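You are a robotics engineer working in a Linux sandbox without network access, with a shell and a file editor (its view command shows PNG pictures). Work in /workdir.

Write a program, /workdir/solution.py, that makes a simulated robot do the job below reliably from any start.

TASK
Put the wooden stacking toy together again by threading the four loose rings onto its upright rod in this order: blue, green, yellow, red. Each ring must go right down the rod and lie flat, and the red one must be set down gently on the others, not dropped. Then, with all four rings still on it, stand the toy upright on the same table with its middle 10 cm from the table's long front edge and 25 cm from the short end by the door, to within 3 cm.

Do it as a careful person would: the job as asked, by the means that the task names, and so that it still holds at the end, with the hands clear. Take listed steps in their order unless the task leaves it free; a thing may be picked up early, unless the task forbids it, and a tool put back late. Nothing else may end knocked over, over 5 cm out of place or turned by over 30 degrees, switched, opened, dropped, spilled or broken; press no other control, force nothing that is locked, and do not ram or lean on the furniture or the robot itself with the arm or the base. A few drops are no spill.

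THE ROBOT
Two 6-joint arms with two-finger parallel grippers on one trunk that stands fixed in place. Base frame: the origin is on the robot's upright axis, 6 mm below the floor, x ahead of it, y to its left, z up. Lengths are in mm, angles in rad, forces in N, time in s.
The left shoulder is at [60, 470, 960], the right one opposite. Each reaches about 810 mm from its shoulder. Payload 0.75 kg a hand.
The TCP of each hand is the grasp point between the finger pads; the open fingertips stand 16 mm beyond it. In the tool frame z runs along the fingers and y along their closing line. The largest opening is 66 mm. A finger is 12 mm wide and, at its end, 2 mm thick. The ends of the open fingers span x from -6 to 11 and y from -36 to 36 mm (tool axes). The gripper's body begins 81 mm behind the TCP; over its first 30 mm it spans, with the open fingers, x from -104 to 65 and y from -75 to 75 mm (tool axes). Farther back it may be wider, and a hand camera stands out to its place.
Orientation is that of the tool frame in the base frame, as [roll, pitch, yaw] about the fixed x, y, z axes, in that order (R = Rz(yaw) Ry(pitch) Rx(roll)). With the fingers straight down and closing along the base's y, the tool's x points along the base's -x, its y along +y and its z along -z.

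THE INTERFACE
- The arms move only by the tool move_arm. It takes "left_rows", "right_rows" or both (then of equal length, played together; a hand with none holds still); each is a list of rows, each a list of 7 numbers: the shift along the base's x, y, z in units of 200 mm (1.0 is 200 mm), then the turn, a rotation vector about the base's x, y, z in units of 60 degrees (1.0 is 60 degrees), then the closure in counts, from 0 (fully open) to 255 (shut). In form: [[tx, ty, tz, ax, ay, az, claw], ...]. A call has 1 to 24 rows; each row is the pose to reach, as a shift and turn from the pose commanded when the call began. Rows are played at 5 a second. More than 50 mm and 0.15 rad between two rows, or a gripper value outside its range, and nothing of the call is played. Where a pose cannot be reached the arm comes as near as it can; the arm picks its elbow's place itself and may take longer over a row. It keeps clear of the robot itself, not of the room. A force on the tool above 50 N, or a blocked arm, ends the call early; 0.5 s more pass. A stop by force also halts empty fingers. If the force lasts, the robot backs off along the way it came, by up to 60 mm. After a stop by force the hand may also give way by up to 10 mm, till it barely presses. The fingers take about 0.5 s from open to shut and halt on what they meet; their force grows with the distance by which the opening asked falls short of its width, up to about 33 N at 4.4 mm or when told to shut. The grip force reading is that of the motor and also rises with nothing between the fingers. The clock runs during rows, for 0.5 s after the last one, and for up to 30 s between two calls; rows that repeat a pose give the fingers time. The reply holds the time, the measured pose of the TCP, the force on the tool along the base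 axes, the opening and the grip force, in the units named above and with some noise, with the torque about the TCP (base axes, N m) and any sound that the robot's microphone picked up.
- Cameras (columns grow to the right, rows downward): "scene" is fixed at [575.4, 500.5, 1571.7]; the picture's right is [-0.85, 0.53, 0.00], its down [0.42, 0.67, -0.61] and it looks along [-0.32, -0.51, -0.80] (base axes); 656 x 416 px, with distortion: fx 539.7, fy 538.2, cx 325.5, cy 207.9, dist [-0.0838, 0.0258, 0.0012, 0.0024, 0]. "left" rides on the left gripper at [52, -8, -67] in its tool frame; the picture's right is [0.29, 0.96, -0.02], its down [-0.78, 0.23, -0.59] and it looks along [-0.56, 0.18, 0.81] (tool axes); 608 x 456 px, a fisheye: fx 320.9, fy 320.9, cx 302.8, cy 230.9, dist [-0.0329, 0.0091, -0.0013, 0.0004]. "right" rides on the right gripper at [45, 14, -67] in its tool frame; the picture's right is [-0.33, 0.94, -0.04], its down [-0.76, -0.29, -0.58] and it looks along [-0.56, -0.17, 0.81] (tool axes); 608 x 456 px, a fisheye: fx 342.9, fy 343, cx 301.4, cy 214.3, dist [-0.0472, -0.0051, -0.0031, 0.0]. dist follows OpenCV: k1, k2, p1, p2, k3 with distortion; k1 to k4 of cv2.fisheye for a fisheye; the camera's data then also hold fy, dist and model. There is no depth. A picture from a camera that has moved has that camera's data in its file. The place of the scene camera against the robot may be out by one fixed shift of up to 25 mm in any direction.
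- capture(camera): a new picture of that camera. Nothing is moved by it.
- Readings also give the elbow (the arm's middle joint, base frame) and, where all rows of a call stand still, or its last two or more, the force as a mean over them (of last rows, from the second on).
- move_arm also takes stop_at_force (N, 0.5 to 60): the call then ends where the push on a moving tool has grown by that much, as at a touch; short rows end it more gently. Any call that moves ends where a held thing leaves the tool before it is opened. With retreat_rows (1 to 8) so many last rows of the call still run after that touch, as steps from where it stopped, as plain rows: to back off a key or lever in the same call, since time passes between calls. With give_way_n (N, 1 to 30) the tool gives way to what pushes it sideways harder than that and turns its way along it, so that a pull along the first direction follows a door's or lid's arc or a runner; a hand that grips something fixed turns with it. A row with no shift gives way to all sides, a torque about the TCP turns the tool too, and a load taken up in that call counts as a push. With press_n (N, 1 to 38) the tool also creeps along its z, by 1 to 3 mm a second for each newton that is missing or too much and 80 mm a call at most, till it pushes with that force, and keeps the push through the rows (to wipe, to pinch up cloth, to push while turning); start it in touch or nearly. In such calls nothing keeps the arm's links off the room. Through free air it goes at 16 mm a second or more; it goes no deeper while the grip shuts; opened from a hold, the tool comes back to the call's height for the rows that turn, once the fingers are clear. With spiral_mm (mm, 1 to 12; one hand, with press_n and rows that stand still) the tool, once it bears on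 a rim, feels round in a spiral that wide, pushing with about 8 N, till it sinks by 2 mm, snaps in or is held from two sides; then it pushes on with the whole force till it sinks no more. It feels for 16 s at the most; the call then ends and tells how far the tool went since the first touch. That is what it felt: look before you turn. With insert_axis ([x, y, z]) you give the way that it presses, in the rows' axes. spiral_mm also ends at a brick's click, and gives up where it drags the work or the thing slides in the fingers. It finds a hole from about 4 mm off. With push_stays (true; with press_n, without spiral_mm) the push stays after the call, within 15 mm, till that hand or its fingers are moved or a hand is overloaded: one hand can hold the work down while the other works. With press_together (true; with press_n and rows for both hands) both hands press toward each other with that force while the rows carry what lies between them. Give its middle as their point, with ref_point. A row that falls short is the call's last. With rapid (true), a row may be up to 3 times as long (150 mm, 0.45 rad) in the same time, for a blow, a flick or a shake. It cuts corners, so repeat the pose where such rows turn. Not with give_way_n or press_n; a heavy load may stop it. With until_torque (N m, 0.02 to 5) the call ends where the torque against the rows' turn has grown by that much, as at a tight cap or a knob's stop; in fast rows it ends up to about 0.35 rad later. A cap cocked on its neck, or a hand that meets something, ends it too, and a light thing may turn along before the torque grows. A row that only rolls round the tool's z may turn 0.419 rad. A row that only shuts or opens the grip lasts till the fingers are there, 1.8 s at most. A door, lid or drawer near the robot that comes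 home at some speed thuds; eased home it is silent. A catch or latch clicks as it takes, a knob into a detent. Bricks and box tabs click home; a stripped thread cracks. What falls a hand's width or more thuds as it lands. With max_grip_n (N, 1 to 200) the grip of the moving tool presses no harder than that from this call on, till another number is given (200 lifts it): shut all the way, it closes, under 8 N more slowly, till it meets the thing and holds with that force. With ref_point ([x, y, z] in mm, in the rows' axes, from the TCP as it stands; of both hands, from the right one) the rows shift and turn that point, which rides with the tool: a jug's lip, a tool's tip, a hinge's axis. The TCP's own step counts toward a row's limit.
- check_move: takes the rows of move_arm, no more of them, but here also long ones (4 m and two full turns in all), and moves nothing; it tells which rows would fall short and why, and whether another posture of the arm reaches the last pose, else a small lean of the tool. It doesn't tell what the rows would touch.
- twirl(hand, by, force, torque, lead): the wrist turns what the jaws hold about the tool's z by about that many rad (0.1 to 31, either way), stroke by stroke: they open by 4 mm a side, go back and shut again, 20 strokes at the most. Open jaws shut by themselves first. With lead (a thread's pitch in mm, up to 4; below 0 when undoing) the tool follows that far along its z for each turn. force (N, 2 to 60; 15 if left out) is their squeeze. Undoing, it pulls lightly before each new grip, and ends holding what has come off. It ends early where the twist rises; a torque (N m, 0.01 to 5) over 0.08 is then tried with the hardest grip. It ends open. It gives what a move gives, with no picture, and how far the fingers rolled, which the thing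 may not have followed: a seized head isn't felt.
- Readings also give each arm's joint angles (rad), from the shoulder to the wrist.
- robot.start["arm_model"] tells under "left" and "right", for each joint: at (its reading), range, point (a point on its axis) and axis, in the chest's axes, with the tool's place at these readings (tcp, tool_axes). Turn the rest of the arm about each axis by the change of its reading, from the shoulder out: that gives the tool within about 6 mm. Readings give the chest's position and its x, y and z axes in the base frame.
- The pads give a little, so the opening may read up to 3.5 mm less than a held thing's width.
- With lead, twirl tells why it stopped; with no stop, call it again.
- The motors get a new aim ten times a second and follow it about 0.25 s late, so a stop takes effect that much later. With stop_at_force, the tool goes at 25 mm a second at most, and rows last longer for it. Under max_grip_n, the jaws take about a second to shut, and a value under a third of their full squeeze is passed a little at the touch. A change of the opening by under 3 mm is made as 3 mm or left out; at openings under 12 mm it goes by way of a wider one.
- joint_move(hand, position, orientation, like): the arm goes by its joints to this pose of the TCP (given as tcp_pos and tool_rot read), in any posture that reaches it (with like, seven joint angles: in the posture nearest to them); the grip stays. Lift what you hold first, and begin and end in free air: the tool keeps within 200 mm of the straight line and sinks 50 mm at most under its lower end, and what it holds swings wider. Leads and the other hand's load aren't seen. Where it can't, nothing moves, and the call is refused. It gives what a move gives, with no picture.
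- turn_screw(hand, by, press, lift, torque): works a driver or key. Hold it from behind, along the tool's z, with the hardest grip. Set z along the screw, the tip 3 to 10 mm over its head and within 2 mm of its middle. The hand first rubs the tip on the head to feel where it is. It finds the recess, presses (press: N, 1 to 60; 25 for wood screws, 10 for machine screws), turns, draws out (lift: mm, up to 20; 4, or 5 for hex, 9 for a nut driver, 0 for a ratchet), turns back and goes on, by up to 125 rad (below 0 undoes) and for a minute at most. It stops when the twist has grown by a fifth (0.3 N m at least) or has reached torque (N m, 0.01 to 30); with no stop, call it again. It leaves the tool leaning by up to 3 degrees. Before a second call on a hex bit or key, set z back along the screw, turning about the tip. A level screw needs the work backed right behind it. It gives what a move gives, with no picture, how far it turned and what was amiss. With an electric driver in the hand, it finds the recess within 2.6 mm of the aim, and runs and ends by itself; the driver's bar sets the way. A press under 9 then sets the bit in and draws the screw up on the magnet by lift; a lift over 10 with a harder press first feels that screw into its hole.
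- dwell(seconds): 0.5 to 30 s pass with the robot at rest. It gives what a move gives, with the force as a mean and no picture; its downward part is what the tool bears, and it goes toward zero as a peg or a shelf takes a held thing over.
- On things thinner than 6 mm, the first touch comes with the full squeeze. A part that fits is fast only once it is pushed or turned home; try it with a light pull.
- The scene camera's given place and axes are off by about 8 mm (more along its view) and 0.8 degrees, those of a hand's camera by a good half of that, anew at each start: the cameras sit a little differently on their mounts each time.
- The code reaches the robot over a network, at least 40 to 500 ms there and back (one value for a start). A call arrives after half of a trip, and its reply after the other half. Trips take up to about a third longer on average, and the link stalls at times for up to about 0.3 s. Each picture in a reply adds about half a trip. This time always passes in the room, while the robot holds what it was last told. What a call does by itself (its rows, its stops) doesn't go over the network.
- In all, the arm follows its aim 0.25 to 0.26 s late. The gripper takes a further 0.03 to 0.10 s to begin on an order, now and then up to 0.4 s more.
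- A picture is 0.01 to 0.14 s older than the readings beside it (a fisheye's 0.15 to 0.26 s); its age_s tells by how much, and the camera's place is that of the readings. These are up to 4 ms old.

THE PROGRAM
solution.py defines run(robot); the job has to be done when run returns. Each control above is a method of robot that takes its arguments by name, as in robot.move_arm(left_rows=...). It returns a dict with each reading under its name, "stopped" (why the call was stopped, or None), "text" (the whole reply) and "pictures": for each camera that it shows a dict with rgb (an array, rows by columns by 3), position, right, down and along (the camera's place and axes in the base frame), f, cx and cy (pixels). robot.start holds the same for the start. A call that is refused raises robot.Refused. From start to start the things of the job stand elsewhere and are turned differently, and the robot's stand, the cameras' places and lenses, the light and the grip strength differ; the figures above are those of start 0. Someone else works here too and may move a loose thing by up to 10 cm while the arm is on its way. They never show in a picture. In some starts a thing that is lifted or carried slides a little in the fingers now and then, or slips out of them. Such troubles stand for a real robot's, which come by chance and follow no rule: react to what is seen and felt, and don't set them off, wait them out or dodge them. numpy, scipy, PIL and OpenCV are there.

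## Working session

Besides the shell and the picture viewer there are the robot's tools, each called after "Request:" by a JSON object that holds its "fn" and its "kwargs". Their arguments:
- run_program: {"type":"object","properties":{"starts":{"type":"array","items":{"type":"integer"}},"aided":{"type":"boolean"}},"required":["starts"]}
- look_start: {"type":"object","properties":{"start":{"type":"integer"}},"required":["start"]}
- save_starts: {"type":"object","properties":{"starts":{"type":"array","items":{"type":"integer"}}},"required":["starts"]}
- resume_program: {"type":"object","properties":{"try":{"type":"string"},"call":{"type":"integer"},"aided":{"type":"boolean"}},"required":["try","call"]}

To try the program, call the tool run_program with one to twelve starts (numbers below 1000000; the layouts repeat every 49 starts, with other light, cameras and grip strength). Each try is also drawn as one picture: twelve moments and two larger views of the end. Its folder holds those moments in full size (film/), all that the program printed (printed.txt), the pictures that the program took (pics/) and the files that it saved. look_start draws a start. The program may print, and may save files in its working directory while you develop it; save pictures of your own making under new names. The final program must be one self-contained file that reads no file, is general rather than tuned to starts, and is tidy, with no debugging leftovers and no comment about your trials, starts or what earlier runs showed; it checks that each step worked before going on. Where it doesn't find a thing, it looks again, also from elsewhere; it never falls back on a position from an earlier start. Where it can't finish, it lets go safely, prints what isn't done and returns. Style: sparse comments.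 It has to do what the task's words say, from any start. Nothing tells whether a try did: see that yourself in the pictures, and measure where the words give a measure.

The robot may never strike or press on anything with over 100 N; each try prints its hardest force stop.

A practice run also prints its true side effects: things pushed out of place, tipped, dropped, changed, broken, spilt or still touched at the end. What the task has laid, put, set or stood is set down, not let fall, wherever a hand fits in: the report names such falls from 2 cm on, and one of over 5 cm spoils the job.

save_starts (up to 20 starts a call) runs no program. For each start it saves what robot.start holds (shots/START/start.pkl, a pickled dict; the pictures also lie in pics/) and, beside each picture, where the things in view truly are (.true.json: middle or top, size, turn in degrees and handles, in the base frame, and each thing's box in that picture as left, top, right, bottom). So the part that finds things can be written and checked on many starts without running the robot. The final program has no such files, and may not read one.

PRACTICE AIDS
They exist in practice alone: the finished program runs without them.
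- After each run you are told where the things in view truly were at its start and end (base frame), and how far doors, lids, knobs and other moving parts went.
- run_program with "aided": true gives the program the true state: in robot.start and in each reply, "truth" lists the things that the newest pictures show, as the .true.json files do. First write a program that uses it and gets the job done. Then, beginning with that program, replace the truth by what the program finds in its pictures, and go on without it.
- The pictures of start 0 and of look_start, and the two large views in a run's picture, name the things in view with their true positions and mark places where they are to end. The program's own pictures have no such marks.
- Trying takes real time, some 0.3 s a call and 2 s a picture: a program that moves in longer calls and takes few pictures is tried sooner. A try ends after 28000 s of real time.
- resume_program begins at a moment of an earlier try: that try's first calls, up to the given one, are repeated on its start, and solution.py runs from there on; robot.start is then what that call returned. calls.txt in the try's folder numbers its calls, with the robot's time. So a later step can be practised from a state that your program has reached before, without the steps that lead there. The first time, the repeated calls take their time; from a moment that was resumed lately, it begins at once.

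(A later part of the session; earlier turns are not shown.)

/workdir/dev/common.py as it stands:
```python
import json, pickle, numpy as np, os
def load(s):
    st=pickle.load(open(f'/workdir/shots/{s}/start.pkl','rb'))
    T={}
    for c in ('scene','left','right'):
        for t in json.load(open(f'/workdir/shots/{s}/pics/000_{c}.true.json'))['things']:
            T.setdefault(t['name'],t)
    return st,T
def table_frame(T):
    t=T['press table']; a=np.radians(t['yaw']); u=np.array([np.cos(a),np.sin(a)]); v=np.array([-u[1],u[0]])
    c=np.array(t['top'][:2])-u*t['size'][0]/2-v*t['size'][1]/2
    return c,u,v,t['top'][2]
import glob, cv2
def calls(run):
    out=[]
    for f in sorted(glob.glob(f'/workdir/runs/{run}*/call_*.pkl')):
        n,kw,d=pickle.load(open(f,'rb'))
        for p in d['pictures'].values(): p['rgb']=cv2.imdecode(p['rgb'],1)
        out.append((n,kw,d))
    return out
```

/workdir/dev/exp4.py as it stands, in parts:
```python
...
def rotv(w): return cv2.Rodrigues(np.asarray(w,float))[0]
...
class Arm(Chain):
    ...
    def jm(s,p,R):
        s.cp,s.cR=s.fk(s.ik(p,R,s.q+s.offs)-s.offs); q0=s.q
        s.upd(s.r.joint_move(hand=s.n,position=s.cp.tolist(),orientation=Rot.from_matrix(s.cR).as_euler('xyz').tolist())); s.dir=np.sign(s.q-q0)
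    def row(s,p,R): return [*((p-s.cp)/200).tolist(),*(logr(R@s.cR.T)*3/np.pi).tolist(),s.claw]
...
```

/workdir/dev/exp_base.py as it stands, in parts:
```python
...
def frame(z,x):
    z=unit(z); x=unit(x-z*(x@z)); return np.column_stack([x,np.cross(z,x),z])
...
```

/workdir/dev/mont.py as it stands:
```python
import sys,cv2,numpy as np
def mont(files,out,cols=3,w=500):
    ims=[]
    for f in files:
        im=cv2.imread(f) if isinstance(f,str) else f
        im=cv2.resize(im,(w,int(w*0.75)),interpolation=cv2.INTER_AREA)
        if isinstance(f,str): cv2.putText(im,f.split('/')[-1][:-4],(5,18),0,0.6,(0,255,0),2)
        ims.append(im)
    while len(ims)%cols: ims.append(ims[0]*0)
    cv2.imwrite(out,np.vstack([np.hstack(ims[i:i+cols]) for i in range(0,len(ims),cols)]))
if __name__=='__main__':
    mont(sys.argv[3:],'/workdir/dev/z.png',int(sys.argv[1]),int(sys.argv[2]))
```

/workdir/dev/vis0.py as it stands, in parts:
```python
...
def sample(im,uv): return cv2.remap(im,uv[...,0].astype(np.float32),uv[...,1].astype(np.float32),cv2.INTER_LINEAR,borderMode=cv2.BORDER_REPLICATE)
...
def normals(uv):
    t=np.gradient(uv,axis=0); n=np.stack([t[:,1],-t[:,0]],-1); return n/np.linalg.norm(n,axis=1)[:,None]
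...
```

```bash
cd /workdir/runs/008_start0; head -31 printed.txt | cut -c1-200; python3 ../../dev/mont.py 4 380 $(ls pics/*.png | sed -n '4,10p;12p;14,17p;20,23p;26,30p;32p')
```

```text
go [362.3  87.1 957. ] err [-0.4  0.2 -0.6] [-0.2  0.1  0.1] F [-12.7, 16.3, -3.3] 66.0 []
grip 51.9 0.0 ["left joints allow a turn about the tool's z of: [2.967, -2.967]"]
go [362.3  87.1 795. ] err [-3.2  0.  -1.8] [ 0.1  0.3 -0.6] F [3.2, -3.7, 4.4] 51.9 []
go [362.3  87.1 785. ] err [ 1.5 -0.4  0.7] [ 0.1 -0.1 -0.1] F [-7.9, 8.6, 3.9] 51.9 []
    {'blue': ([384.0, 110.0, 747.0], 0), 'stacking': ([311.0, 217.0, 802.0], 0)}
go [362.3  87.1 760. ] err [ 2.  -1.1  1.2] [-0.  -0.2  0.1] F [3.5, -4.4, 5.0] 51.9 []
    {'blue': ([384.0, 110.0, 747.0], 0), 'stacking': ([311.0, 217.0, 802.0], 0)}
go [362.3  87.1 760. ] err [ 0.6  0.2 -0.7] [-0.2 -0.1  0.2] F [13.7, -15.3, -6.8] 51.9 []
grip 39.2 32.9 ["left joints allow a turn about the tool's z of: [2.967, -2.967]"]
    {'blue': ([382.0, 109.0, 747.0], 0), 'stacking': ([311.0, 217.0, 802.0], 0)}
go [362.3  87.1 790. ] err [-0.9  1.6 -1.9] [0.2 0.2 0.4] F [-1.9, 2.7, -10.3] 39.2 []
    {'blue': ([380.0, 110.0, 775.0], 0), 'stacking': ([311.0, 217.0, 802.0], 0)}
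go [362.3  87.1 920. ] err [-1.5 -0.2 -1.2] [ 0.3  0.2 -0. ] F [-1.3, 3.0, -11.6] 39.2 []
    {'blue': ([380.0, 109.0, 907.0], 0), 'stacking': ([311.0, 217.0, 802.0], 0)}
rel [ 3.5 29.1 11.8]
go [342.5 243.3 915.3] err [-0.2 -0.8 -0.5] [ 0.2  0.1 -0.1] F [13.4, -11.2, -1.6] 39.2 []
    {'blue': ([359.0, 264.0, 903.0], 0), 'stacking': ([311.0, 217.0, 802.0], 0)}
go [292.8 194.  910.3] err [ 1.4 -0.6  0.8] [-0.4 -0.1  0.4] F [-7.4, 10.0, -2.2] 39.2 []
go [292.8 194.  896.3] err [-0.6  0.7 -0.3] [0.  0.3 0.1] F [2.4, -2.3, 5.6] 39.2 []
    {'blue': ([310.0, 217.0, 884.0], 0), 'stacking': ([311.0, 217.0, 802.0], 0)}
go [293.8 194.  894.3] err [-0.4 -0.6  0.6] [ 0.1 -0.1  0.1] F [-9.0, 11.8, -1.7] 39.2 []
    {'blue': ([311.0, 215.0, 883.0], 0), 'stacking': ([311.0, 217.0, 802.0], 0)}
go [293.8 194.  882.3] err [-1.2 -0.2 -0.1] [ 0.1 -0.2 -0.5] F [1.2, -3.6, 5.2] 39.2 []
    {'blue': ([311.0, 216.0, 870.0], 0), 'stacking': ([311.0, 217.0, 802.0], 0)}
go [293.8 194.  878.3] err [-0.7 -0.6  1.8] [-0.  -0.2 -0.5] F [-6.2, 2.1, 6.4] 39.2 []
    {'blue': ([311.0, 215.0, 868.0], 0), 'stacking': ([311.0, 217.0, 802.0], 0)}
grip 44.9 0.1 ["left joints allow a turn about the tool's z of: [2.967, -2.967]", 'heard: thud']
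    {'blue': ([316.0, 220.0, 760.0], 0), 'stacking': ([315.0, 220.0, 802.0], 0)}
go [293.7 194.5 928. ] err [1.7 1.9 1.6] [ 0.1 -0.1  0.5] F [-0.2, 2.4, -10.5] 45.1 []
    {'blue': ([316.0, 220.0, 760.0], 0), 'stacking': ([315.0, 220.0, 802.0], 0)}
go [423.5  12.7 957. ] err [ 1.2  0.7 -4.2] [0.3 0.4 0.4] F [-13.2, 17.7, -2.0] 45.1 []
```

View /workdir/dev/z.png

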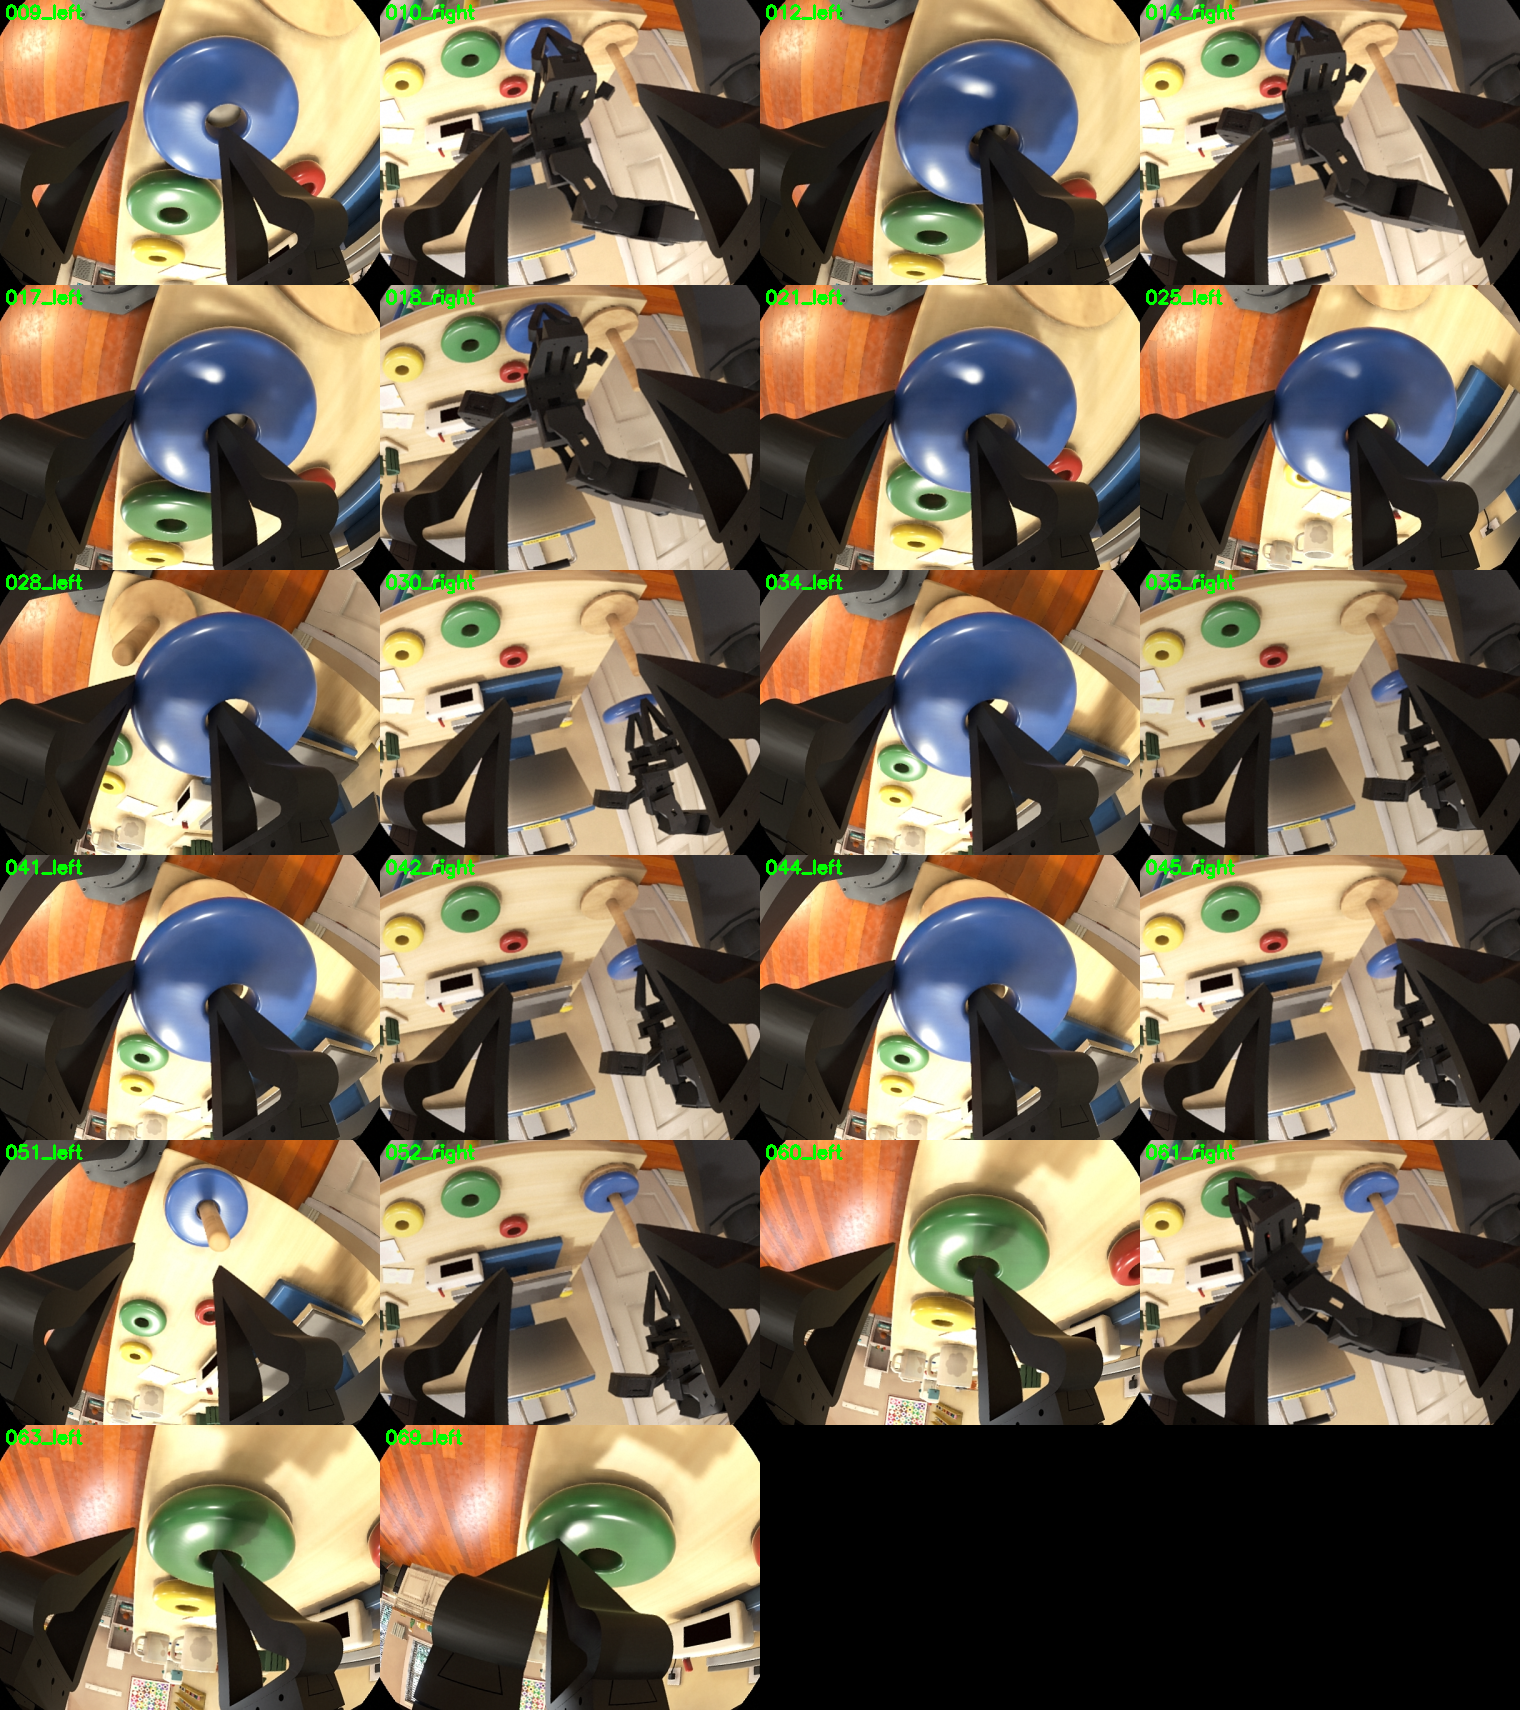

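```bash
cd /workdir/dev
cat > a7.py <<'EOF'
from common import *; from vis0 import *
np.set_printoptions(precision=2,suppress=True,linewidth=200)
def fingers(g,w):
    xa,ka,ky,xb,kb,th,kt,y0,z0=g; t=np.linspace(1.5,26,12); u=np.linspace(.15,.85,6); out=[]
    for s in (-1,1):
        h=w/2+y0
        out+= [np.c_[xa-ka*t,s*(h+ky*t),z0-t][::-s], np.c_[xa+(xb-xa)*u,s*h+0*u,z0+0*u][::s], np.c_[xb+kb*t,s*(h+th+kt*t),z0-t][::s]]
    return out
g=np.array([-4,0.1,0.03,8,0.15,1.5,0.45,0,16])
groups=[]
def mk(p,rd,n):
    cam=Cam(p); tcp=np.array(rd[n+'_tcp_pos']); Rt=Rot.from_euler('xyz',rd[n+'_tool_rot']).as_matrix()
    cam.p=Rt.T@(cam.p-tcp); cam.R=Rt.T@cam.R; cam.w=rd[n+'_gripper_width']; cam.sm=cv2.GaussianBlur(cam.im,(0,0),0.7); cam.v=cam.sm.max(-1); del cam.im, cam.sm; return cam
for s in range(0,49):
    st,T=load(s)
    for n in ('left','right'): groups.append([mk(st['pictures'][n],st,n)])
for r in ('007_start0','007_start8','007_start9'):
    C=calls(r); n=C[2][1]['hand']; G=[mk(C[i][2]['pictures'][n],C[i-1][2],n) for i in range(74,83,2)]
    for c in G: c.p=G[0].p; c.R=G[0].R
    groups.append(G[:4])
print('mounts',np.min([G[0].p for G in groups],0),np.max([G[0].p for G in groups],0))
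def pose(c,x): return c.p+x[:3],c.R@rotv(x[3:6]/57.3)
def pts(c,g,x):
    U=[c.pix(P,*pose(c,x)) for P in fingers(g,c.w)]; return np.concatenate(U),np.concatenate([normals(u) for u in U])
X=[]
for G in groups:
    c=G[0]; uv,n=pts(c,g,np.zeros(6)); P=np.concatenate(fingers(g,c.w))
    d=np.stack(np.meshgrid(np.arange(-9,9.1,1),np.arange(-9,9.1,1),np.arange(-18,19,2)),-1).reshape(-1,3)@c.R.T
    U=c.pix(P[None]-d[:,None]); L=np.log(c.v+15)
    sc=np.clip(sample(L,U+n*4)-sample(L,U-n*4),-.3,.6).mean(1); X.append(np.r_[d[sc.argmax()],0,0,0])
X=np.array(X); print('mean',X.mean(0))
for w in (10,7,5,3,2,2):
    O=[]
    for G,x in zip(groups,X):
        o=[]
        for c in G:
            uv,n=pts(c,g,x); t=np.arange(-w-1,w+1.01,.25); V=sample(c.v,uv[:,None]+n[:,None]*t[None,:,None]); D=V[:,4:]-V[:,:-4]; i=D.argmax(1); o.append((uv+n*t[2:-2][i][:,None],n,D.max(1)>10))
        O.append(o)
    def res(k,g,x): return np.concatenate([((c.pix(np.concatenate(fingers(g,c.w)),*pose(c,x))-h)*n).sum(1)*ok/.5 for c,(h,n,ok) in zip(groups[k],O[k])])
    for it in range(4):
        N=9+6*len(groups); H=np.zeros((N,N)); b=np.zeros(N); md=[]
        for k,x in enumerate(X):
            y=np.r_[g,x]; r=res(k,g,x); J=np.array([(res(k,(y+e)[:9],(y+e)[9:])-r)/1e-3 for e in np.eye(15)*1e-3]).T; W=1/(1+(r/w)**2); I=np.r_[:9,9+6*k:15+6*k]
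            H[np.ix_(I,I)]+=J.T@(J*W[:,None]); b[I]+=J.T@(W*r); pr=1/np.array([5,5,5,.4,.4,.4])**2; H[I[9:],I[9:]]+=pr; b[I[9:]]+=pr*x; md.append(np.median(np.abs(r))*.5)
        d=-np.linalg.solve(H+np.eye(N)*1e-6,b); g=g+d[:9]; X=X+d[9:].reshape(-1,6)
    print(w,np.round(g,3).tolist(),np.median(md),np.max(md))
E=np.array([np.r_[G[0].R.T@x[:3],x[3:]] for G,x in zip(groups,X)]); print('cam-frame err mean',E.mean(0),'sd',E.std(0),'max',np.abs(E).max(0)); print(X[[0,16,19]],X[-3:])
EOF
time python3 a7.py
```

```text
mounts [ 44.01 -19.81 -71.09] [ 58.8   19.22 -63.33]
mean [-0.48  0.8  -1.21  0.    0.    0.  ]
10 [-2.08, 0.308, 0.085, 7.755, 0.205, 2.253, 0.424, -0.037, 16.729] 0.20036967407978304 0.8106291257684499
7 [-1.894, 0.356, 0.097, 7.931, 0.203, 1.989, 0.425, -0.055, 16.699] 0.18533020590059426 0.3824671500456778
5 [-1.926, 0.355, 0.097, 7.909, 0.203, 1.943, 0.425, -0.03, 16.727] 0.1928178072138954 0.2659975169672053
3 [-1.941, 0.353, 0.096, 7.918, 0.203, 1.88, 0.425, -0.014, 16.77] 0.20118030971867526 0.2983535755478638
2 [-1.964, 0.353, 0.096, 7.922, 0.203, 1.805, 0.425, 0.006, 16.82] 0.1943665567115725 0.2525705531602219
2 [-1.946, 0.353, 0.096, 7.915, 0.204, 1.872, 0.424, -0.008, 16.777] 0.1988005768892035 0.26156035168263414
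cam-frame err mean [ 0.84 -0.11 -0.11 -0.01  0.07  0.01] sd [2.68 3.11 4.89 0.25 0.35 0.35] max [ 9.19  8.45 15.27  0.78  2.75  2.1 ]
[[ 3.19 -1.74 -6.72 -0.17 -0.12 -0.36]
 [ 6.66 -2.04  4.96  0.33 -0.1  -0.16]
 [-3.71  0.27  8.32 -0.12  0.12  0.09]] [[  3.4   -1.29  -6.91   0.04  -0.39  -0.43]
 [  6.43  -1.3    4.58   0.78  -0.44  -0.24]
 [  8.95   5.14 -11.85  -0.29   2.75  -2.1 ]]
real	0m12.811s
user	0m11.780s
sys	0m0.718s
```

```bash
cd /workdir/dev && cat > p1_base.py <<'EOF'
"""Thread the four rings onto the stacking toy, then stand the toy at its place on the table."""
import itertools
import time

import cv2
import numpy as np
from scipy.spatial.transform import Rotation

ORDER = ("blue", "green", "yellow", "red")
GOAL = np.array([250.0, 100.0])  # from the short end, from the front edge
UP = np.array([0.0, 0.0, 1.0])

# Proportions of the toy in mm; its actual width and height scales are measured.
RADIUS = {"blue": 52.0, "green": 45.7, "yellow": 39.7, "red": 27.5, "toy": 56.0}
THICK, RIM, HOLE, HOLE_RIM = 21.0, 9.3, 13.2, 2.0
BASE_TOP, ROD, ROD_TOP, ROD_RIM = 12.5, 8.7, 131.0, 2.5

TIP = np.array([3.0, 0.0, 16.8])  # middle of the fingertips in the tool frame
JOINTS = [0, 1, 3, 4, 5, 6]


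class Trouble(Exception):
    """A step did not work out."""


def unit(v):
    return v / (np.linalg.norm(v, axis=-1, keepdims=True) + 1e-12)


def turn(rotvec):
    return cv2.Rodrigues(np.asarray(rotvec, float))[0]


def rotvec_of(R):
    return Rotation.from_matrix(R).as_rotvec()


def heading(angle):
    return np.stack([np.cos(angle), np.sin(angle), np.zeros_like(angle, float)], -1)


def bearing(v):
    return np.arctan2(v[1], v[0])


def apart(a, b):
    return np.linalg.norm((np.asarray(a) - b)[..., :2], axis=-1)


def at_height(p, z):
    return np.array([p[0], p[1], z])


def around(n):
    return heading(np.linspace(0, 2 * np.pi, n, endpoint=False))


def disc(centre, radius, step):
    t = np.arange(-(radius // step), radius // step + 1) * step
    grid = np.stack(np.meshgrid(t, t, [0.0]), -1).reshape(-1, 3)
    return centre + grid[apart(grid, 0) <= radius]


def pointing(azimuth, tilt):
    """Tool axes with the fingers down, swung by tilt toward the azimuth, closing across it."""
    d = heading(azimuth)
    z = d * np.sin(tilt) - UP * np.cos(tilt)
    x = -d * np.cos(tilt) - UP * np.sin(tilt)
    return np.column_stack([x, np.cross(z, x), z])


EOF
cat > p2_arm.py <<'EOF'
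class Arm:
    """One arm. Poses are true ones: the readings plus the joint offsets found by the cameras."""

    def __init__(self, robot, side):
        self.robot, self.side = robot, side
        model = robot.start["arm_model"][side]
        chest = np.round(robot.start["chest position"])
        self.zero = np.array(model["at"])[JOINTS]
        self.limits = np.array(model["range"])[JOINTS]
        self.points = np.array(model["point"])[JOINTS] + chest
        self.axes = unit(np.array(model["axis"])[JOINTS])
        self.tcp = np.array(model["tcp"]) + chest
        self.tool = Rotation.from_matrix(np.array(model["tool_axes"]).T).as_matrix()
        self.shoulder = self.points[1]
        self.hand_length = np.linalg.norm(self.tcp - self.points[4])
        self.offsets = np.zeros(6)
        self.sense = np.zeros(6)
        self.trim = np.zeros((2, 6))
        self.load = 0.0
        self.claw = 0.0
        self.synced = False
        self.read(robot.start)
        self.command = self.fk(self.q)[:2]

    def read(self, reply):
        self.q = np.array(reply[f"{self.side}_joint angles"])[JOINTS]
        self.width = reply[f"{self.side}_gripper_width"]

    @property
    def pose(self):
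        return self.fk(self.q + self.offsets)[:2]

    def fk(self, q):
        R, t, points, axes = np.eye(3), np.zeros(3), [], []
        for point, axis, angle in zip(self.points, self.axes, q - self.zero):
            points.append(R @ point + t)
            axes.append(R @ axis)
            R = R @ turn(axis * angle)
            t = points[-1] - R @ point
        return R @ self.tcp + t, R @ self.tool, np.array(points), np.array(axes)

    def ik(self, p, R, q):
        q = np.array(q, float)
        for _ in range(60):
            at, axes_now, points, axes = self.fk(q)
            error = np.r_[p - at, 200 * rotvec_of(R @ axes_now.T)]
            if np.abs(error).max() < 0.01:
                break
            J = np.vstack([np.cross(axes, at - points).T, 200 * axes.T])
            step = np.linalg.solve(J.T @ J + 4 * np.eye(6), J.T @ error)
            q += step * min(1.0, 0.25 / np.abs(step).max())
            q[2] = max(q[2], 0.1)
        return q

    def lag(self, q):
        """How far each joint rests from its command: sag under gravity, and friction."""
        p, R, points, axes = self.fk(q)
        masses = [(points[2], 0.8, 1), (points[4], 0.5, 2), (p - 100 * R[:, 2], 0.8, 4), (p, self.load, 4)]
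        torque = sum(-9.81e-3 * kg * np.cross(axes, at - points)[:, 2] * (np.arange(6) <= last)
                     for at, kg, last in masses)
        sag = torque * [0, 3.1, 1.8, 5.8, 6.5, 0]
        friction = np.array([3.2, 2.5 * abs(torque[1]), 7.5, 3.3, 4.8, 3.9])
        return (sag - self.sense * friction) / 1000 + self.trim[(self.sense > 0) * 1, np.arange(6)]


EOF
cat > p3_view.py <<'EOF'
def facing(points, along, eye, outward):
    """Normals of an edge as seen from the eye."""
    n = unit(np.cross(along, points - eye))
    return n * np.sign((n * outward).sum(-1, keepdims=True))


def drum_outline(eye, radius, rim, low, high, spokes):
    """Silhouette (points, normals) of an upright cylinder with rounded rims."""
    hub = spokes * (radius - rim)
    out = ((eye - hub) * spokes).sum(-1)
    hub = hub + UP * np.where(out > rim, low + rim, high - rim)[:, None]
    rise = eye[2] - hub[:, 2]
    slope = np.arctan2(rise, out) - np.arccos(np.minimum(rim / np.hypot(out, rise), 1))
    normals = spokes * np.cos(slope)[:, None] + UP * np.sin(slope)[:, None]
    return hub + rim * normals, normals


def ring_outline(colour, eye, n=48):
    spokes = around(n // 3)
    hub = spokes * (HOLE + HOLE_RIM) + UP * (THICK - HOLE_RIM)
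    slope = np.minimum(np.arctan2(eye[2] - hub[:, 2], ((eye - hub) * spokes).sum(-1)) + np.pi / 2, np.pi)
    hole = hub + HOLE_RIM * (spokes * np.cos(slope)[:, None] + UP * np.sin(slope)[:, None])
    points, normals = drum_outline(eye, RADIUS[colour], RIM, 0, THICK, around(n))
    return np.vstack([points, hole]), np.vstack([normals, facing(hole, np.cross(UP, spokes), eye, -spokes)])


def toy_outline(rings, eye):
    half = np.arccos(min(ROD / (apart(eye, 0) + 1e-6), 1))
    far = heading(bearing(eye) + np.linspace(half + 0.2, 2 * np.pi - half - 0.2, 12))
    parts = [drum_outline(eye, ROD, ROD_RIM, ROD_TOP - 2 * ROD_RIM, ROD_TOP, far)]
    heights = np.linspace(BASE_TOP + rings * THICK + 5, ROD_TOP - 4, 12)[:, None]
    for side in heading(bearing(eye) + np.array([-half, half])):
        parts.append((ROD * side + UP * heights, side + 0 * heights))
    if not rings:
        parts.append(drum_outline(eye, RADIUS["toy"], 2.0, 4.0, BASE_TOP, around(36)))
    return [np.vstack(p) for p in zip(*parts)]


def finger_corners(back, width, side):
    """Corners of a finger's section, that far behind its tip, in the tool frame."""
    return np.array([[x, side * (width / 2 + y), TIP[2] - back]
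                     for x in (-1.95 - 0.353 * back, 7.92 + 0.204 * back)
                     for y in (0.096 * back, 1.87 + 0.424 * back)])


def finger_outline(width, eye):
    points, normals = [], []
    for side in (-1, 1):
        tip, root = finger_corners(0, width, side), finger_corners(28, width, side)
        middle = (tip.mean(0) + root.mean(0)) / 2
        for a, b, n in ((tip[0], root[0], 10), (tip[0], tip[2], 5), (tip[3], root[3], 10)):
            points.append(a + (b - a) * np.linspace(0.12, 0.88, n)[:, None])
            normals.append(facing(points[-1], b - a, eye, points[-1] - middle))
    return np.vstack(points), np.vstack(normals)


def tint(rgb, colour):
    """How strongly pixels show a colour, whatever their brightness."""
    r, g, b = np.moveaxis(rgb, -1, 0)
    bright = np.maximum(np.maximum(r, g), b) + 25
    if colour == "finger":
        return -0.3 * np.log(bright)
    if colour == "blue":
        return np.maximum(np.minimum(b - r, 3 * (b - g)), 0) / bright
    if colour == "green":
        return np.maximum(np.minimum(g - r, 2 * (g - b)), 0) / bright
    if colour == "yellow":
        return np.maximum(np.minimum(r, g) - b - 0.5 * np.abs(r - g), 0) / bright
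    return np.maximum(r - g - 0.5 * np.maximum(g - b, 0), 0) / bright


def sample(image, uv):
    flat = uv.reshape(-1, 2).astype(np.float32)
    padded = np.resize(flat, (len(flat) // 1000 + 1, 1000, 2))
    values = cv2.remap(image, padded, None, cv2.INTER_LINEAR)
    return values.reshape(-1, *image.shape[2:])[:len(flat)].reshape(uv.shape[:-1] + image.shape[2:])


class View:
    """One picture with its lens and its pose p, R."""

    def __init__(self, name, picture):
        self.name = name
        self.rgb = cv2.GaussianBlur(np.asarray(picture["rgb"], np.float32), (0, 0), 0.7)
        axes = np.column_stack([picture["right"], picture["down"], picture["along"]])
        self.told = np.array(picture["position"], float), Rotation.from_matrix(axes).as_matrix()
        self.p, self.R = self.told
        self.f = np.array([picture["f"], picture.get("fy", picture["f"])])
        self.centre = np.array([picture["cx"], picture["cy"]])
        self.dist = np.r_[picture.get("dist", []), np.zeros(5)]
        self.fisheye = picture.get("model") == "fisheye"
        self.clear = np.zeros(self.rgb.shape[:2], np.uint8)
        self.clear[4:-4, 4:-4] = 1
        if self.fisheye:
            black = cv2.erode((self.rgb.max(-1) < 6).astype(np.uint8), np.ones((5, 5)))
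            self.clear[cv2.dilate(black, np.ones((17, 17))) > 0] = 0
        self.marks = []
        self.nudge = np.zeros(7)  # small pose error of this picture alone, and its edge bias

    def pixels(self, points):
        x, y, z = np.moveaxis(((points - self.p) @ self.R).astype(np.float32), -1, 0)
        k = self.dist.astype(np.float32)
        if self.fisheye:
            r = np.hypot(x, y) + 1e-6
            t = np.minimum(np.arctan2(r, z), 1.45)
            gain = t * (1 + t * t * (k[0] + t * t * (k[1] + t * t * (k[2] + t * t * k[3])))) / r
            u, v = x * gain, y * gain
        else:
            x, y = x / np.maximum(z, 1), y / np.maximum(z, 1)
            r2 = np.minimum(x * x + y * y, 1.2)
            gain = 1 + r2 * (k[0] + r2 * (k[1] + r2 * k[4]))
            u = x * gain + 2 * k[2] * x * y + k[3] * (r2 + 2 * x * x)
            v = y * gain + k[2] * (r2 + 2 * y * y) + 2 * k[3] * x * y
        return np.clip(np.stack([u, v], -1) * self.f + self.centre, -3000, 3000)

    def cover(self, points):
        hull = cv2.convexHull(self.pixels(points).astype(np.int32))
        cv2.fillConvexPoly(self.clear, hull, 0)
        cv2.polylines(self.clear, [hull], True, 0, 7)

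    def shows(self, points, solids=()):
        """Which points are in the open: not behind a finger or an upright (foot, radius, height) cylinder."""
        seen = sample(self.clear, self.pixels(points)) > 0
        ray = self.p - points
        for foot, radius, height in solids:
            last = np.clip((foot[2] + height - points[..., 2]) / ray[..., 2], 0, 1)
            t = ((foot - points) * ray)[..., :2].sum(-1) / ((ray[..., :2] ** 2).sum(-1) + 1e-9)
            seen &= (apart(points + ray * np.clip(t, 0, last)[..., None], foot) > radius) | (last == 0)
        return seen

    def contrast(self, colour, points, normals, margin):
        field = tint(self.rgb, colour)
        inner, outer = (sample(field, self.pixels(points + s * margin * normals)) for s in (-1, 1))
        return np.clip((inner - outer) / 0.14, -0.5, 1)

    def alignment(self, points, normals, blur):
        """From 1 where the picture has an edge along the outline to -1 where it has one across."""
        smooth = cv2.GaussianBlur(self.rgb, (0, 0), 0.7)
        gx, gy = (cv2.Sobel(smooth, -1, *d, scale=0.125) for d in ((1, 0), (0, 1)))
        xx, yy, xy = (cv2.GaussianBlur(g.sum(-1), (0, 0), blur) for g in (gx * gx, gy * gy, gx * gy))
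        field = np.dstack([xx - yy, 2 * xy]) / (xx + yy + 6)[..., None]
        uv = self.pixels(points)
        u, v = np.moveaxis(unit(self.pixels(points + normals) - uv), -1, 0)
        return (sample(field, uv) * np.stack([u * u - v * v, 2 * u * v], -1)).sum(-1)

    def edges(self, points, normals, span, colour=None):
        """Seek the edge within span pixels of each point; gives its plane through the camera, and which were found."""
        steps = np.arange(-span - 2, span + 2.01, 0.5)
        rays = unit(points - self.p)
        strip = sample(self.rgb, self.pixels(self.p + 500 * (rays[:, None] + normals[:, None] * steps[:, None] / self.f[0])))
        power = np.linalg.norm(strip[:, 5:-3] - strip[:, 3:-5], axis=-1)
        if colour:
            shade = tint(strip, colour)
            power *= np.clip(3 * (shade[:, :-8] - shade[:, 8:]), 0, 1)
        best = np.clip(power.argmax(1), 1, power.shape[1] - 2)
        a, b, c = (power[np.arange(len(best)), best + k] for k in (-1, 0, 1))
        shift = steps[best + 4] + 0.25 * np.clip((a - c) / (a - 2 * b + c - 1e-6), -1, 1)
        hits = unit(rays + normals * shift[:, None] / self.f[0])
        planes = unit(normals - hits * (hits * normals).sum(-1, keepdims=True)) @ self.R * self.f[0]
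        return planes, (b > 2.5) & (b >= a) & (b >= c)

    def misfit(self, points, planes):
        """Pixels from the points to their edges, and the gradient of that by the points."""
        rays = points - self.p
        slope = planes @ self.R.T / np.linalg.norm(rays, axis=1, keepdims=True)
        return (slope * rays).sum(1), slope

    def fit(self, outline, foot, axes, scale, slack, colour=None, solids=(), first=5.0):
        """Fit a thing's pose to its edges. Slack is how far its place (mm) and axes (rad) may be off."""
        change = np.zeros(6)
        per_mm = self.f[0] / np.linalg.norm(foot - self.p)
        for span in np.round(np.geomspace(max(first * per_mm, 2), 2, 5)):
            R = turn(change[3:]) @ axes
            local, normals = outline((self.p - foot - change[:3]) @ R / scale)
            points = foot + change[:3] + local * scale @ R.T
            seen = self.shows(points, solids)
            planes, found = self.edges(points, normals @ R.T, span, colour)
            local, planes = local[seen & found], planes[seen & found]
            for _ in range(4):
                spokes = local * scale @ (turn(change[3:]) @ axes).T
                error, slope = self.misfit(foot + change[:3] + spokes, planes)
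                J = np.hstack([slope, np.cross(spokes, slope)])
                weighted = J.T / (1 + (3 * error / span) ** 2)
                prior = np.diag(1 / np.square(slack))
                change -= np.linalg.solve(weighted @ J + prior, weighted @ error + prior @ change)
        good = np.abs(error) < 1.0 + 0.15 * per_mm
        return Sighting(foot + change[:3], turn(change[3:]) @ axes, local[good], planes[good],
                        seen.mean(), good.sum() / max(seen.sum(), 1))


class Sighting:
    """A fitted pose with the edges that support it, the part of the outline in view and the part of that matched."""

    def __init__(self, foot, axes, local, planes, seen, matched):
        self.foot, self.axes, self.local, self.planes = foot, axes, local, planes
        self.seen, self.matched = seen, matched


EOF
cat > t_scene.py <<'EOF'
from common import *
exec(open('p1_base.py').read()+open('p2_arm.py').read()+open('p3_view.py').read())
np.set_printoptions(precision=0,suppress=True)
for s in range(49):
    st,T=load(s); v=View('scene',st['pictures']['scene']); o=f'{s:2d}'; t0=time.time()
    for c in ORDER:
        true=np.array(T[c+' ring']['centre']); cen=np.array([430,-60,745.]); G=disc(cen,560,4); G=G[(G[:,0]>170)&(G[:,0]<750)]
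        P,N=ring_outline(c,v.p-cen,18); P=G[:,None]+P*1.02
        sc=(v.contrast(c,P,N,5)*v.shows(P)).mean(1); b=G[sc.argmax()]
        o+=f' | {c[0]} {sc.max():.2f}/{sc[apart(G,b)>40].max():.2f} {apart(b,true):3.0f}'
    print(o,f'{time.time()-t0:.1f}')
EOF
python3 t_scene.py
```

```text
 0 | b 1.00/0.27  12 | g 1.00/0.26  11 | y 1.00/0.49  10 | r 1.00/0.39   4 0.6
 1 | b 1.00/0.34  20 | g 1.00/0.25  25 | y 0.81/0.33  23 | r 1.00/0.56  20 0.5
 2 | b 1.00/0.35  19 | g 1.00/0.25  17 | y 1.00/0.32  18 | r 1.00/0.58  22 0.5
 3 | b 0.95/0.31  28 | g 1.00/0.24  31 | y 0.92/0.30  35 | r 1.00/0.46  29 0.5
 4 | b 1.00/0.32  18 | g 1.00/0.26  21 | y 1.00/0.31  16 | r 1.00/0.37  16 0.5
 5 | b 0.96/0.27   9 | g 1.00/0.27   8 | y 1.00/0.39  10 | r 1.00/0.40  13 0.5
 6 | b 0.92/0.31  11 | g 1.00/0.26  16 | y 1.00/0.36  12 | r 1.00/0.40   7 0.5
 7 | b 0.54/0.49  27 | g 0.63/0.25  33 | y 0.64/0.32  20 | r 0.84/0.55  10 0.5
 8 | b 0.74/0.29  23 | g 0.70/0.23  22 | y 0.87/0.32  22 | r 0.99/0.39  22 0.5
 9 | b 1.00/0.53  12 | g 1.00/0.46  11 | y 0.98/0.50  15 | r 0.99/0.54  16 0.5
10 | b 0.99/0.37  31 | g 1.00/0.23  28 | y 0.99/0.37  26 | r 0.93/0.45  39 0.5
11 | b 1.00/0.28  22 | g 1.00/0.25  23 | y 1.00/0.35  23 | r 1.00/0.38  23 0.5
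12 | b 0.98/0.47  18 | g 0.89/0.28  15 | y 0.65/0.28  37 | r 0.92/0.42  23 0.5
13 | b 1.00/0.35  30 | g 1.00/0.25  26 | y 1.00/0.45  24 | r 1.00/0.42  30 0.5
14 | b 1.00/0.36   8 | g 1.00/0.24   9 | y 0.99/0.33   8 | r 0.97/0.43   9 0.5
15 | b 1.00/0.32  13 | g 1.00/0.23  12 | y 1.00/0.36  11 | r 0.75/0.25  12 0.5
16 | b 0.96/0.37  19 | g 1.00/0.29  17 | y 0.75/0.40  21 | r 0.98/0.41  21 0.5
17 | b 0.87/0.33  16 | g 0.92/0.26  17 | y 0.66/0.35  25 | r 0.93/0.42   8 0.5
18 | b 0.93/0.26  29 | g 0.88/0.23  24 | y 0.88/0.34  21 | r 1.00/0.44  24 0.5
19 | b 1.00/0.31  25 | g 1.00/0.24  22 | y 1.00/0.41  21 | r 1.00/0.52  17 0.5
20 | b 1.00/0.40   9 | g 1.00/0.24   9 | y 1.00/0.42   9 | r 0.99/0.45  11 0.5
21 | b 0.99/0.26  12 | g 0.94/0.23  11 | y 0.97/0.31  11 | r 1.00/0.42  14 0.5
22 | b 1.00/0.39  23 | g 0.98/0.26  22 | y 0.71/0.33  22 | r 0.98/0.47  16 0.5
23 | b 0.86/0.28  19 | g 0.90/0.26  14 | y 0.95/0.38  14 | r 0.98/0.35  20 0.5
24 | b 1.00/0.38  22 | g 1.00/0.25  21 | y 0.87/0.32  15 | r 1.00/0.47  14 0.5
25 | b 1.00/0.39  13 | g 1.00/0.26  15 | y 1.00/0.40  14 | r 1.00/0.40  17 0.5
26 | b 0.99/0.33  22 | g 0.99/0.26  19 | y 1.00/0.49  18 | r 0.98/0.42  23 0.5
27 | b 1.00/0.34  13 | g 1.00/0.26  13 | y 1.00/0.38  15 | r 0.99/0.48  12 0.5
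28 | b 0.97/0.28  15 | g 0.98/0.23  13 | y 0.63/0.40  25 | r 1.00/0.37  21 0.5
29 | b 1.00/0.36  43 | g 1.00/0.24  45 | y 1.00/0.46  42 | r 1.00/0.50  40 0.5
30 | b 0.93/0.44  31 | g 0.80/0.24  35 | y 0.64/0.44  18 | r 0.84/0.39  32 0.5
31 | b 1.00/0.27  22 | g 1.00/0.25  21 | y 0.99/0.29  25 | r 1.00/0.33  24 0.5
32 | b 1.00/0.27  14 | g 1.00/0.25  14 | y 0.85/0.39  12 | r 1.00/0.34  11 0.5
33 | b 1.00/0.33   9 | g 1.00/0.25   5 | y 1.00/0.36   3 | r 1.00/0.32   9 0.5
34 | b 1.00/0.38  29 | g 1.00/0.26  25 | y 1.00/0.37  23 | r 0.98/0.43  26 0.5
35 | b 1.00/0.33  13 | g 1.00/0.24  10 | y 0.89/0.32  13 | r 1.00/0.51   8 0.5
36 | b 0.60/0.26  37 | g 0.47/0.20  28 | y 0.68/0.34  27 | r 0.94/0.44  23 0.5
37 | b 0.89/0.38  23 | g 0.96/0.22  19 | y 0.81/0.37  17 | r 0.76/0.45   7 0.5
38 | b 1.00/0.34   5 | g 1.00/0.23   9 | y 0.99/0.42  13 | r 1.00/0.46  10 0.5
39 | b 1.00/0.32  16 | g 1.00/0.25  18 | y 0.93/0.36  21 | r 1.00/0.40  16 0.5
40 | b 0.91/0.32  28 | g 0.97/0.26  26 | y 1.00/0.33  21 | r 1.00/0.43  28 0.5
41 | b 1.00/0.61  12 | g 0.99/0.24  12 | y 0.70/0.51   9 | r 0.82/0.47  15 0.5
42 | b 1.00/0.34  44 | g 1.00/0.22  39 | y 0.96/0.38  32 | r 0.98/0.46  38 0.5
43 | b 1.00/0.33  29 | g 1.00/0.26  22 | y 1.00/0.34  17 | r 1.00/0.46  27 0.5
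44 | b 0.96/0.30  21 | g 1.00/0.25  18 | y 0.91/0.37  16 | r 1.00/0.41  18 0.5
45 | b 0.95/0.31  15 | g 1.00/0.23  12 | y 1.00/0.38   9 | r 1.00/0.43  15 0.5
46 | b 0.94/0.41  10 | g 1.00/0.24  12 | y 1.00/0.38  12 | r 1.00/0.42   6 0.5
47 | b 0.66/0.45  21 | g 0.65/0.22  18 | y 0.66/0.46  43 | r 0.84/0.37  27 0.5
48 | b 1.00/0.35  16 | g 1.00/0.25  11 | y 1.00/0.47  11 | r 1.00/0.34  10 0.5
```

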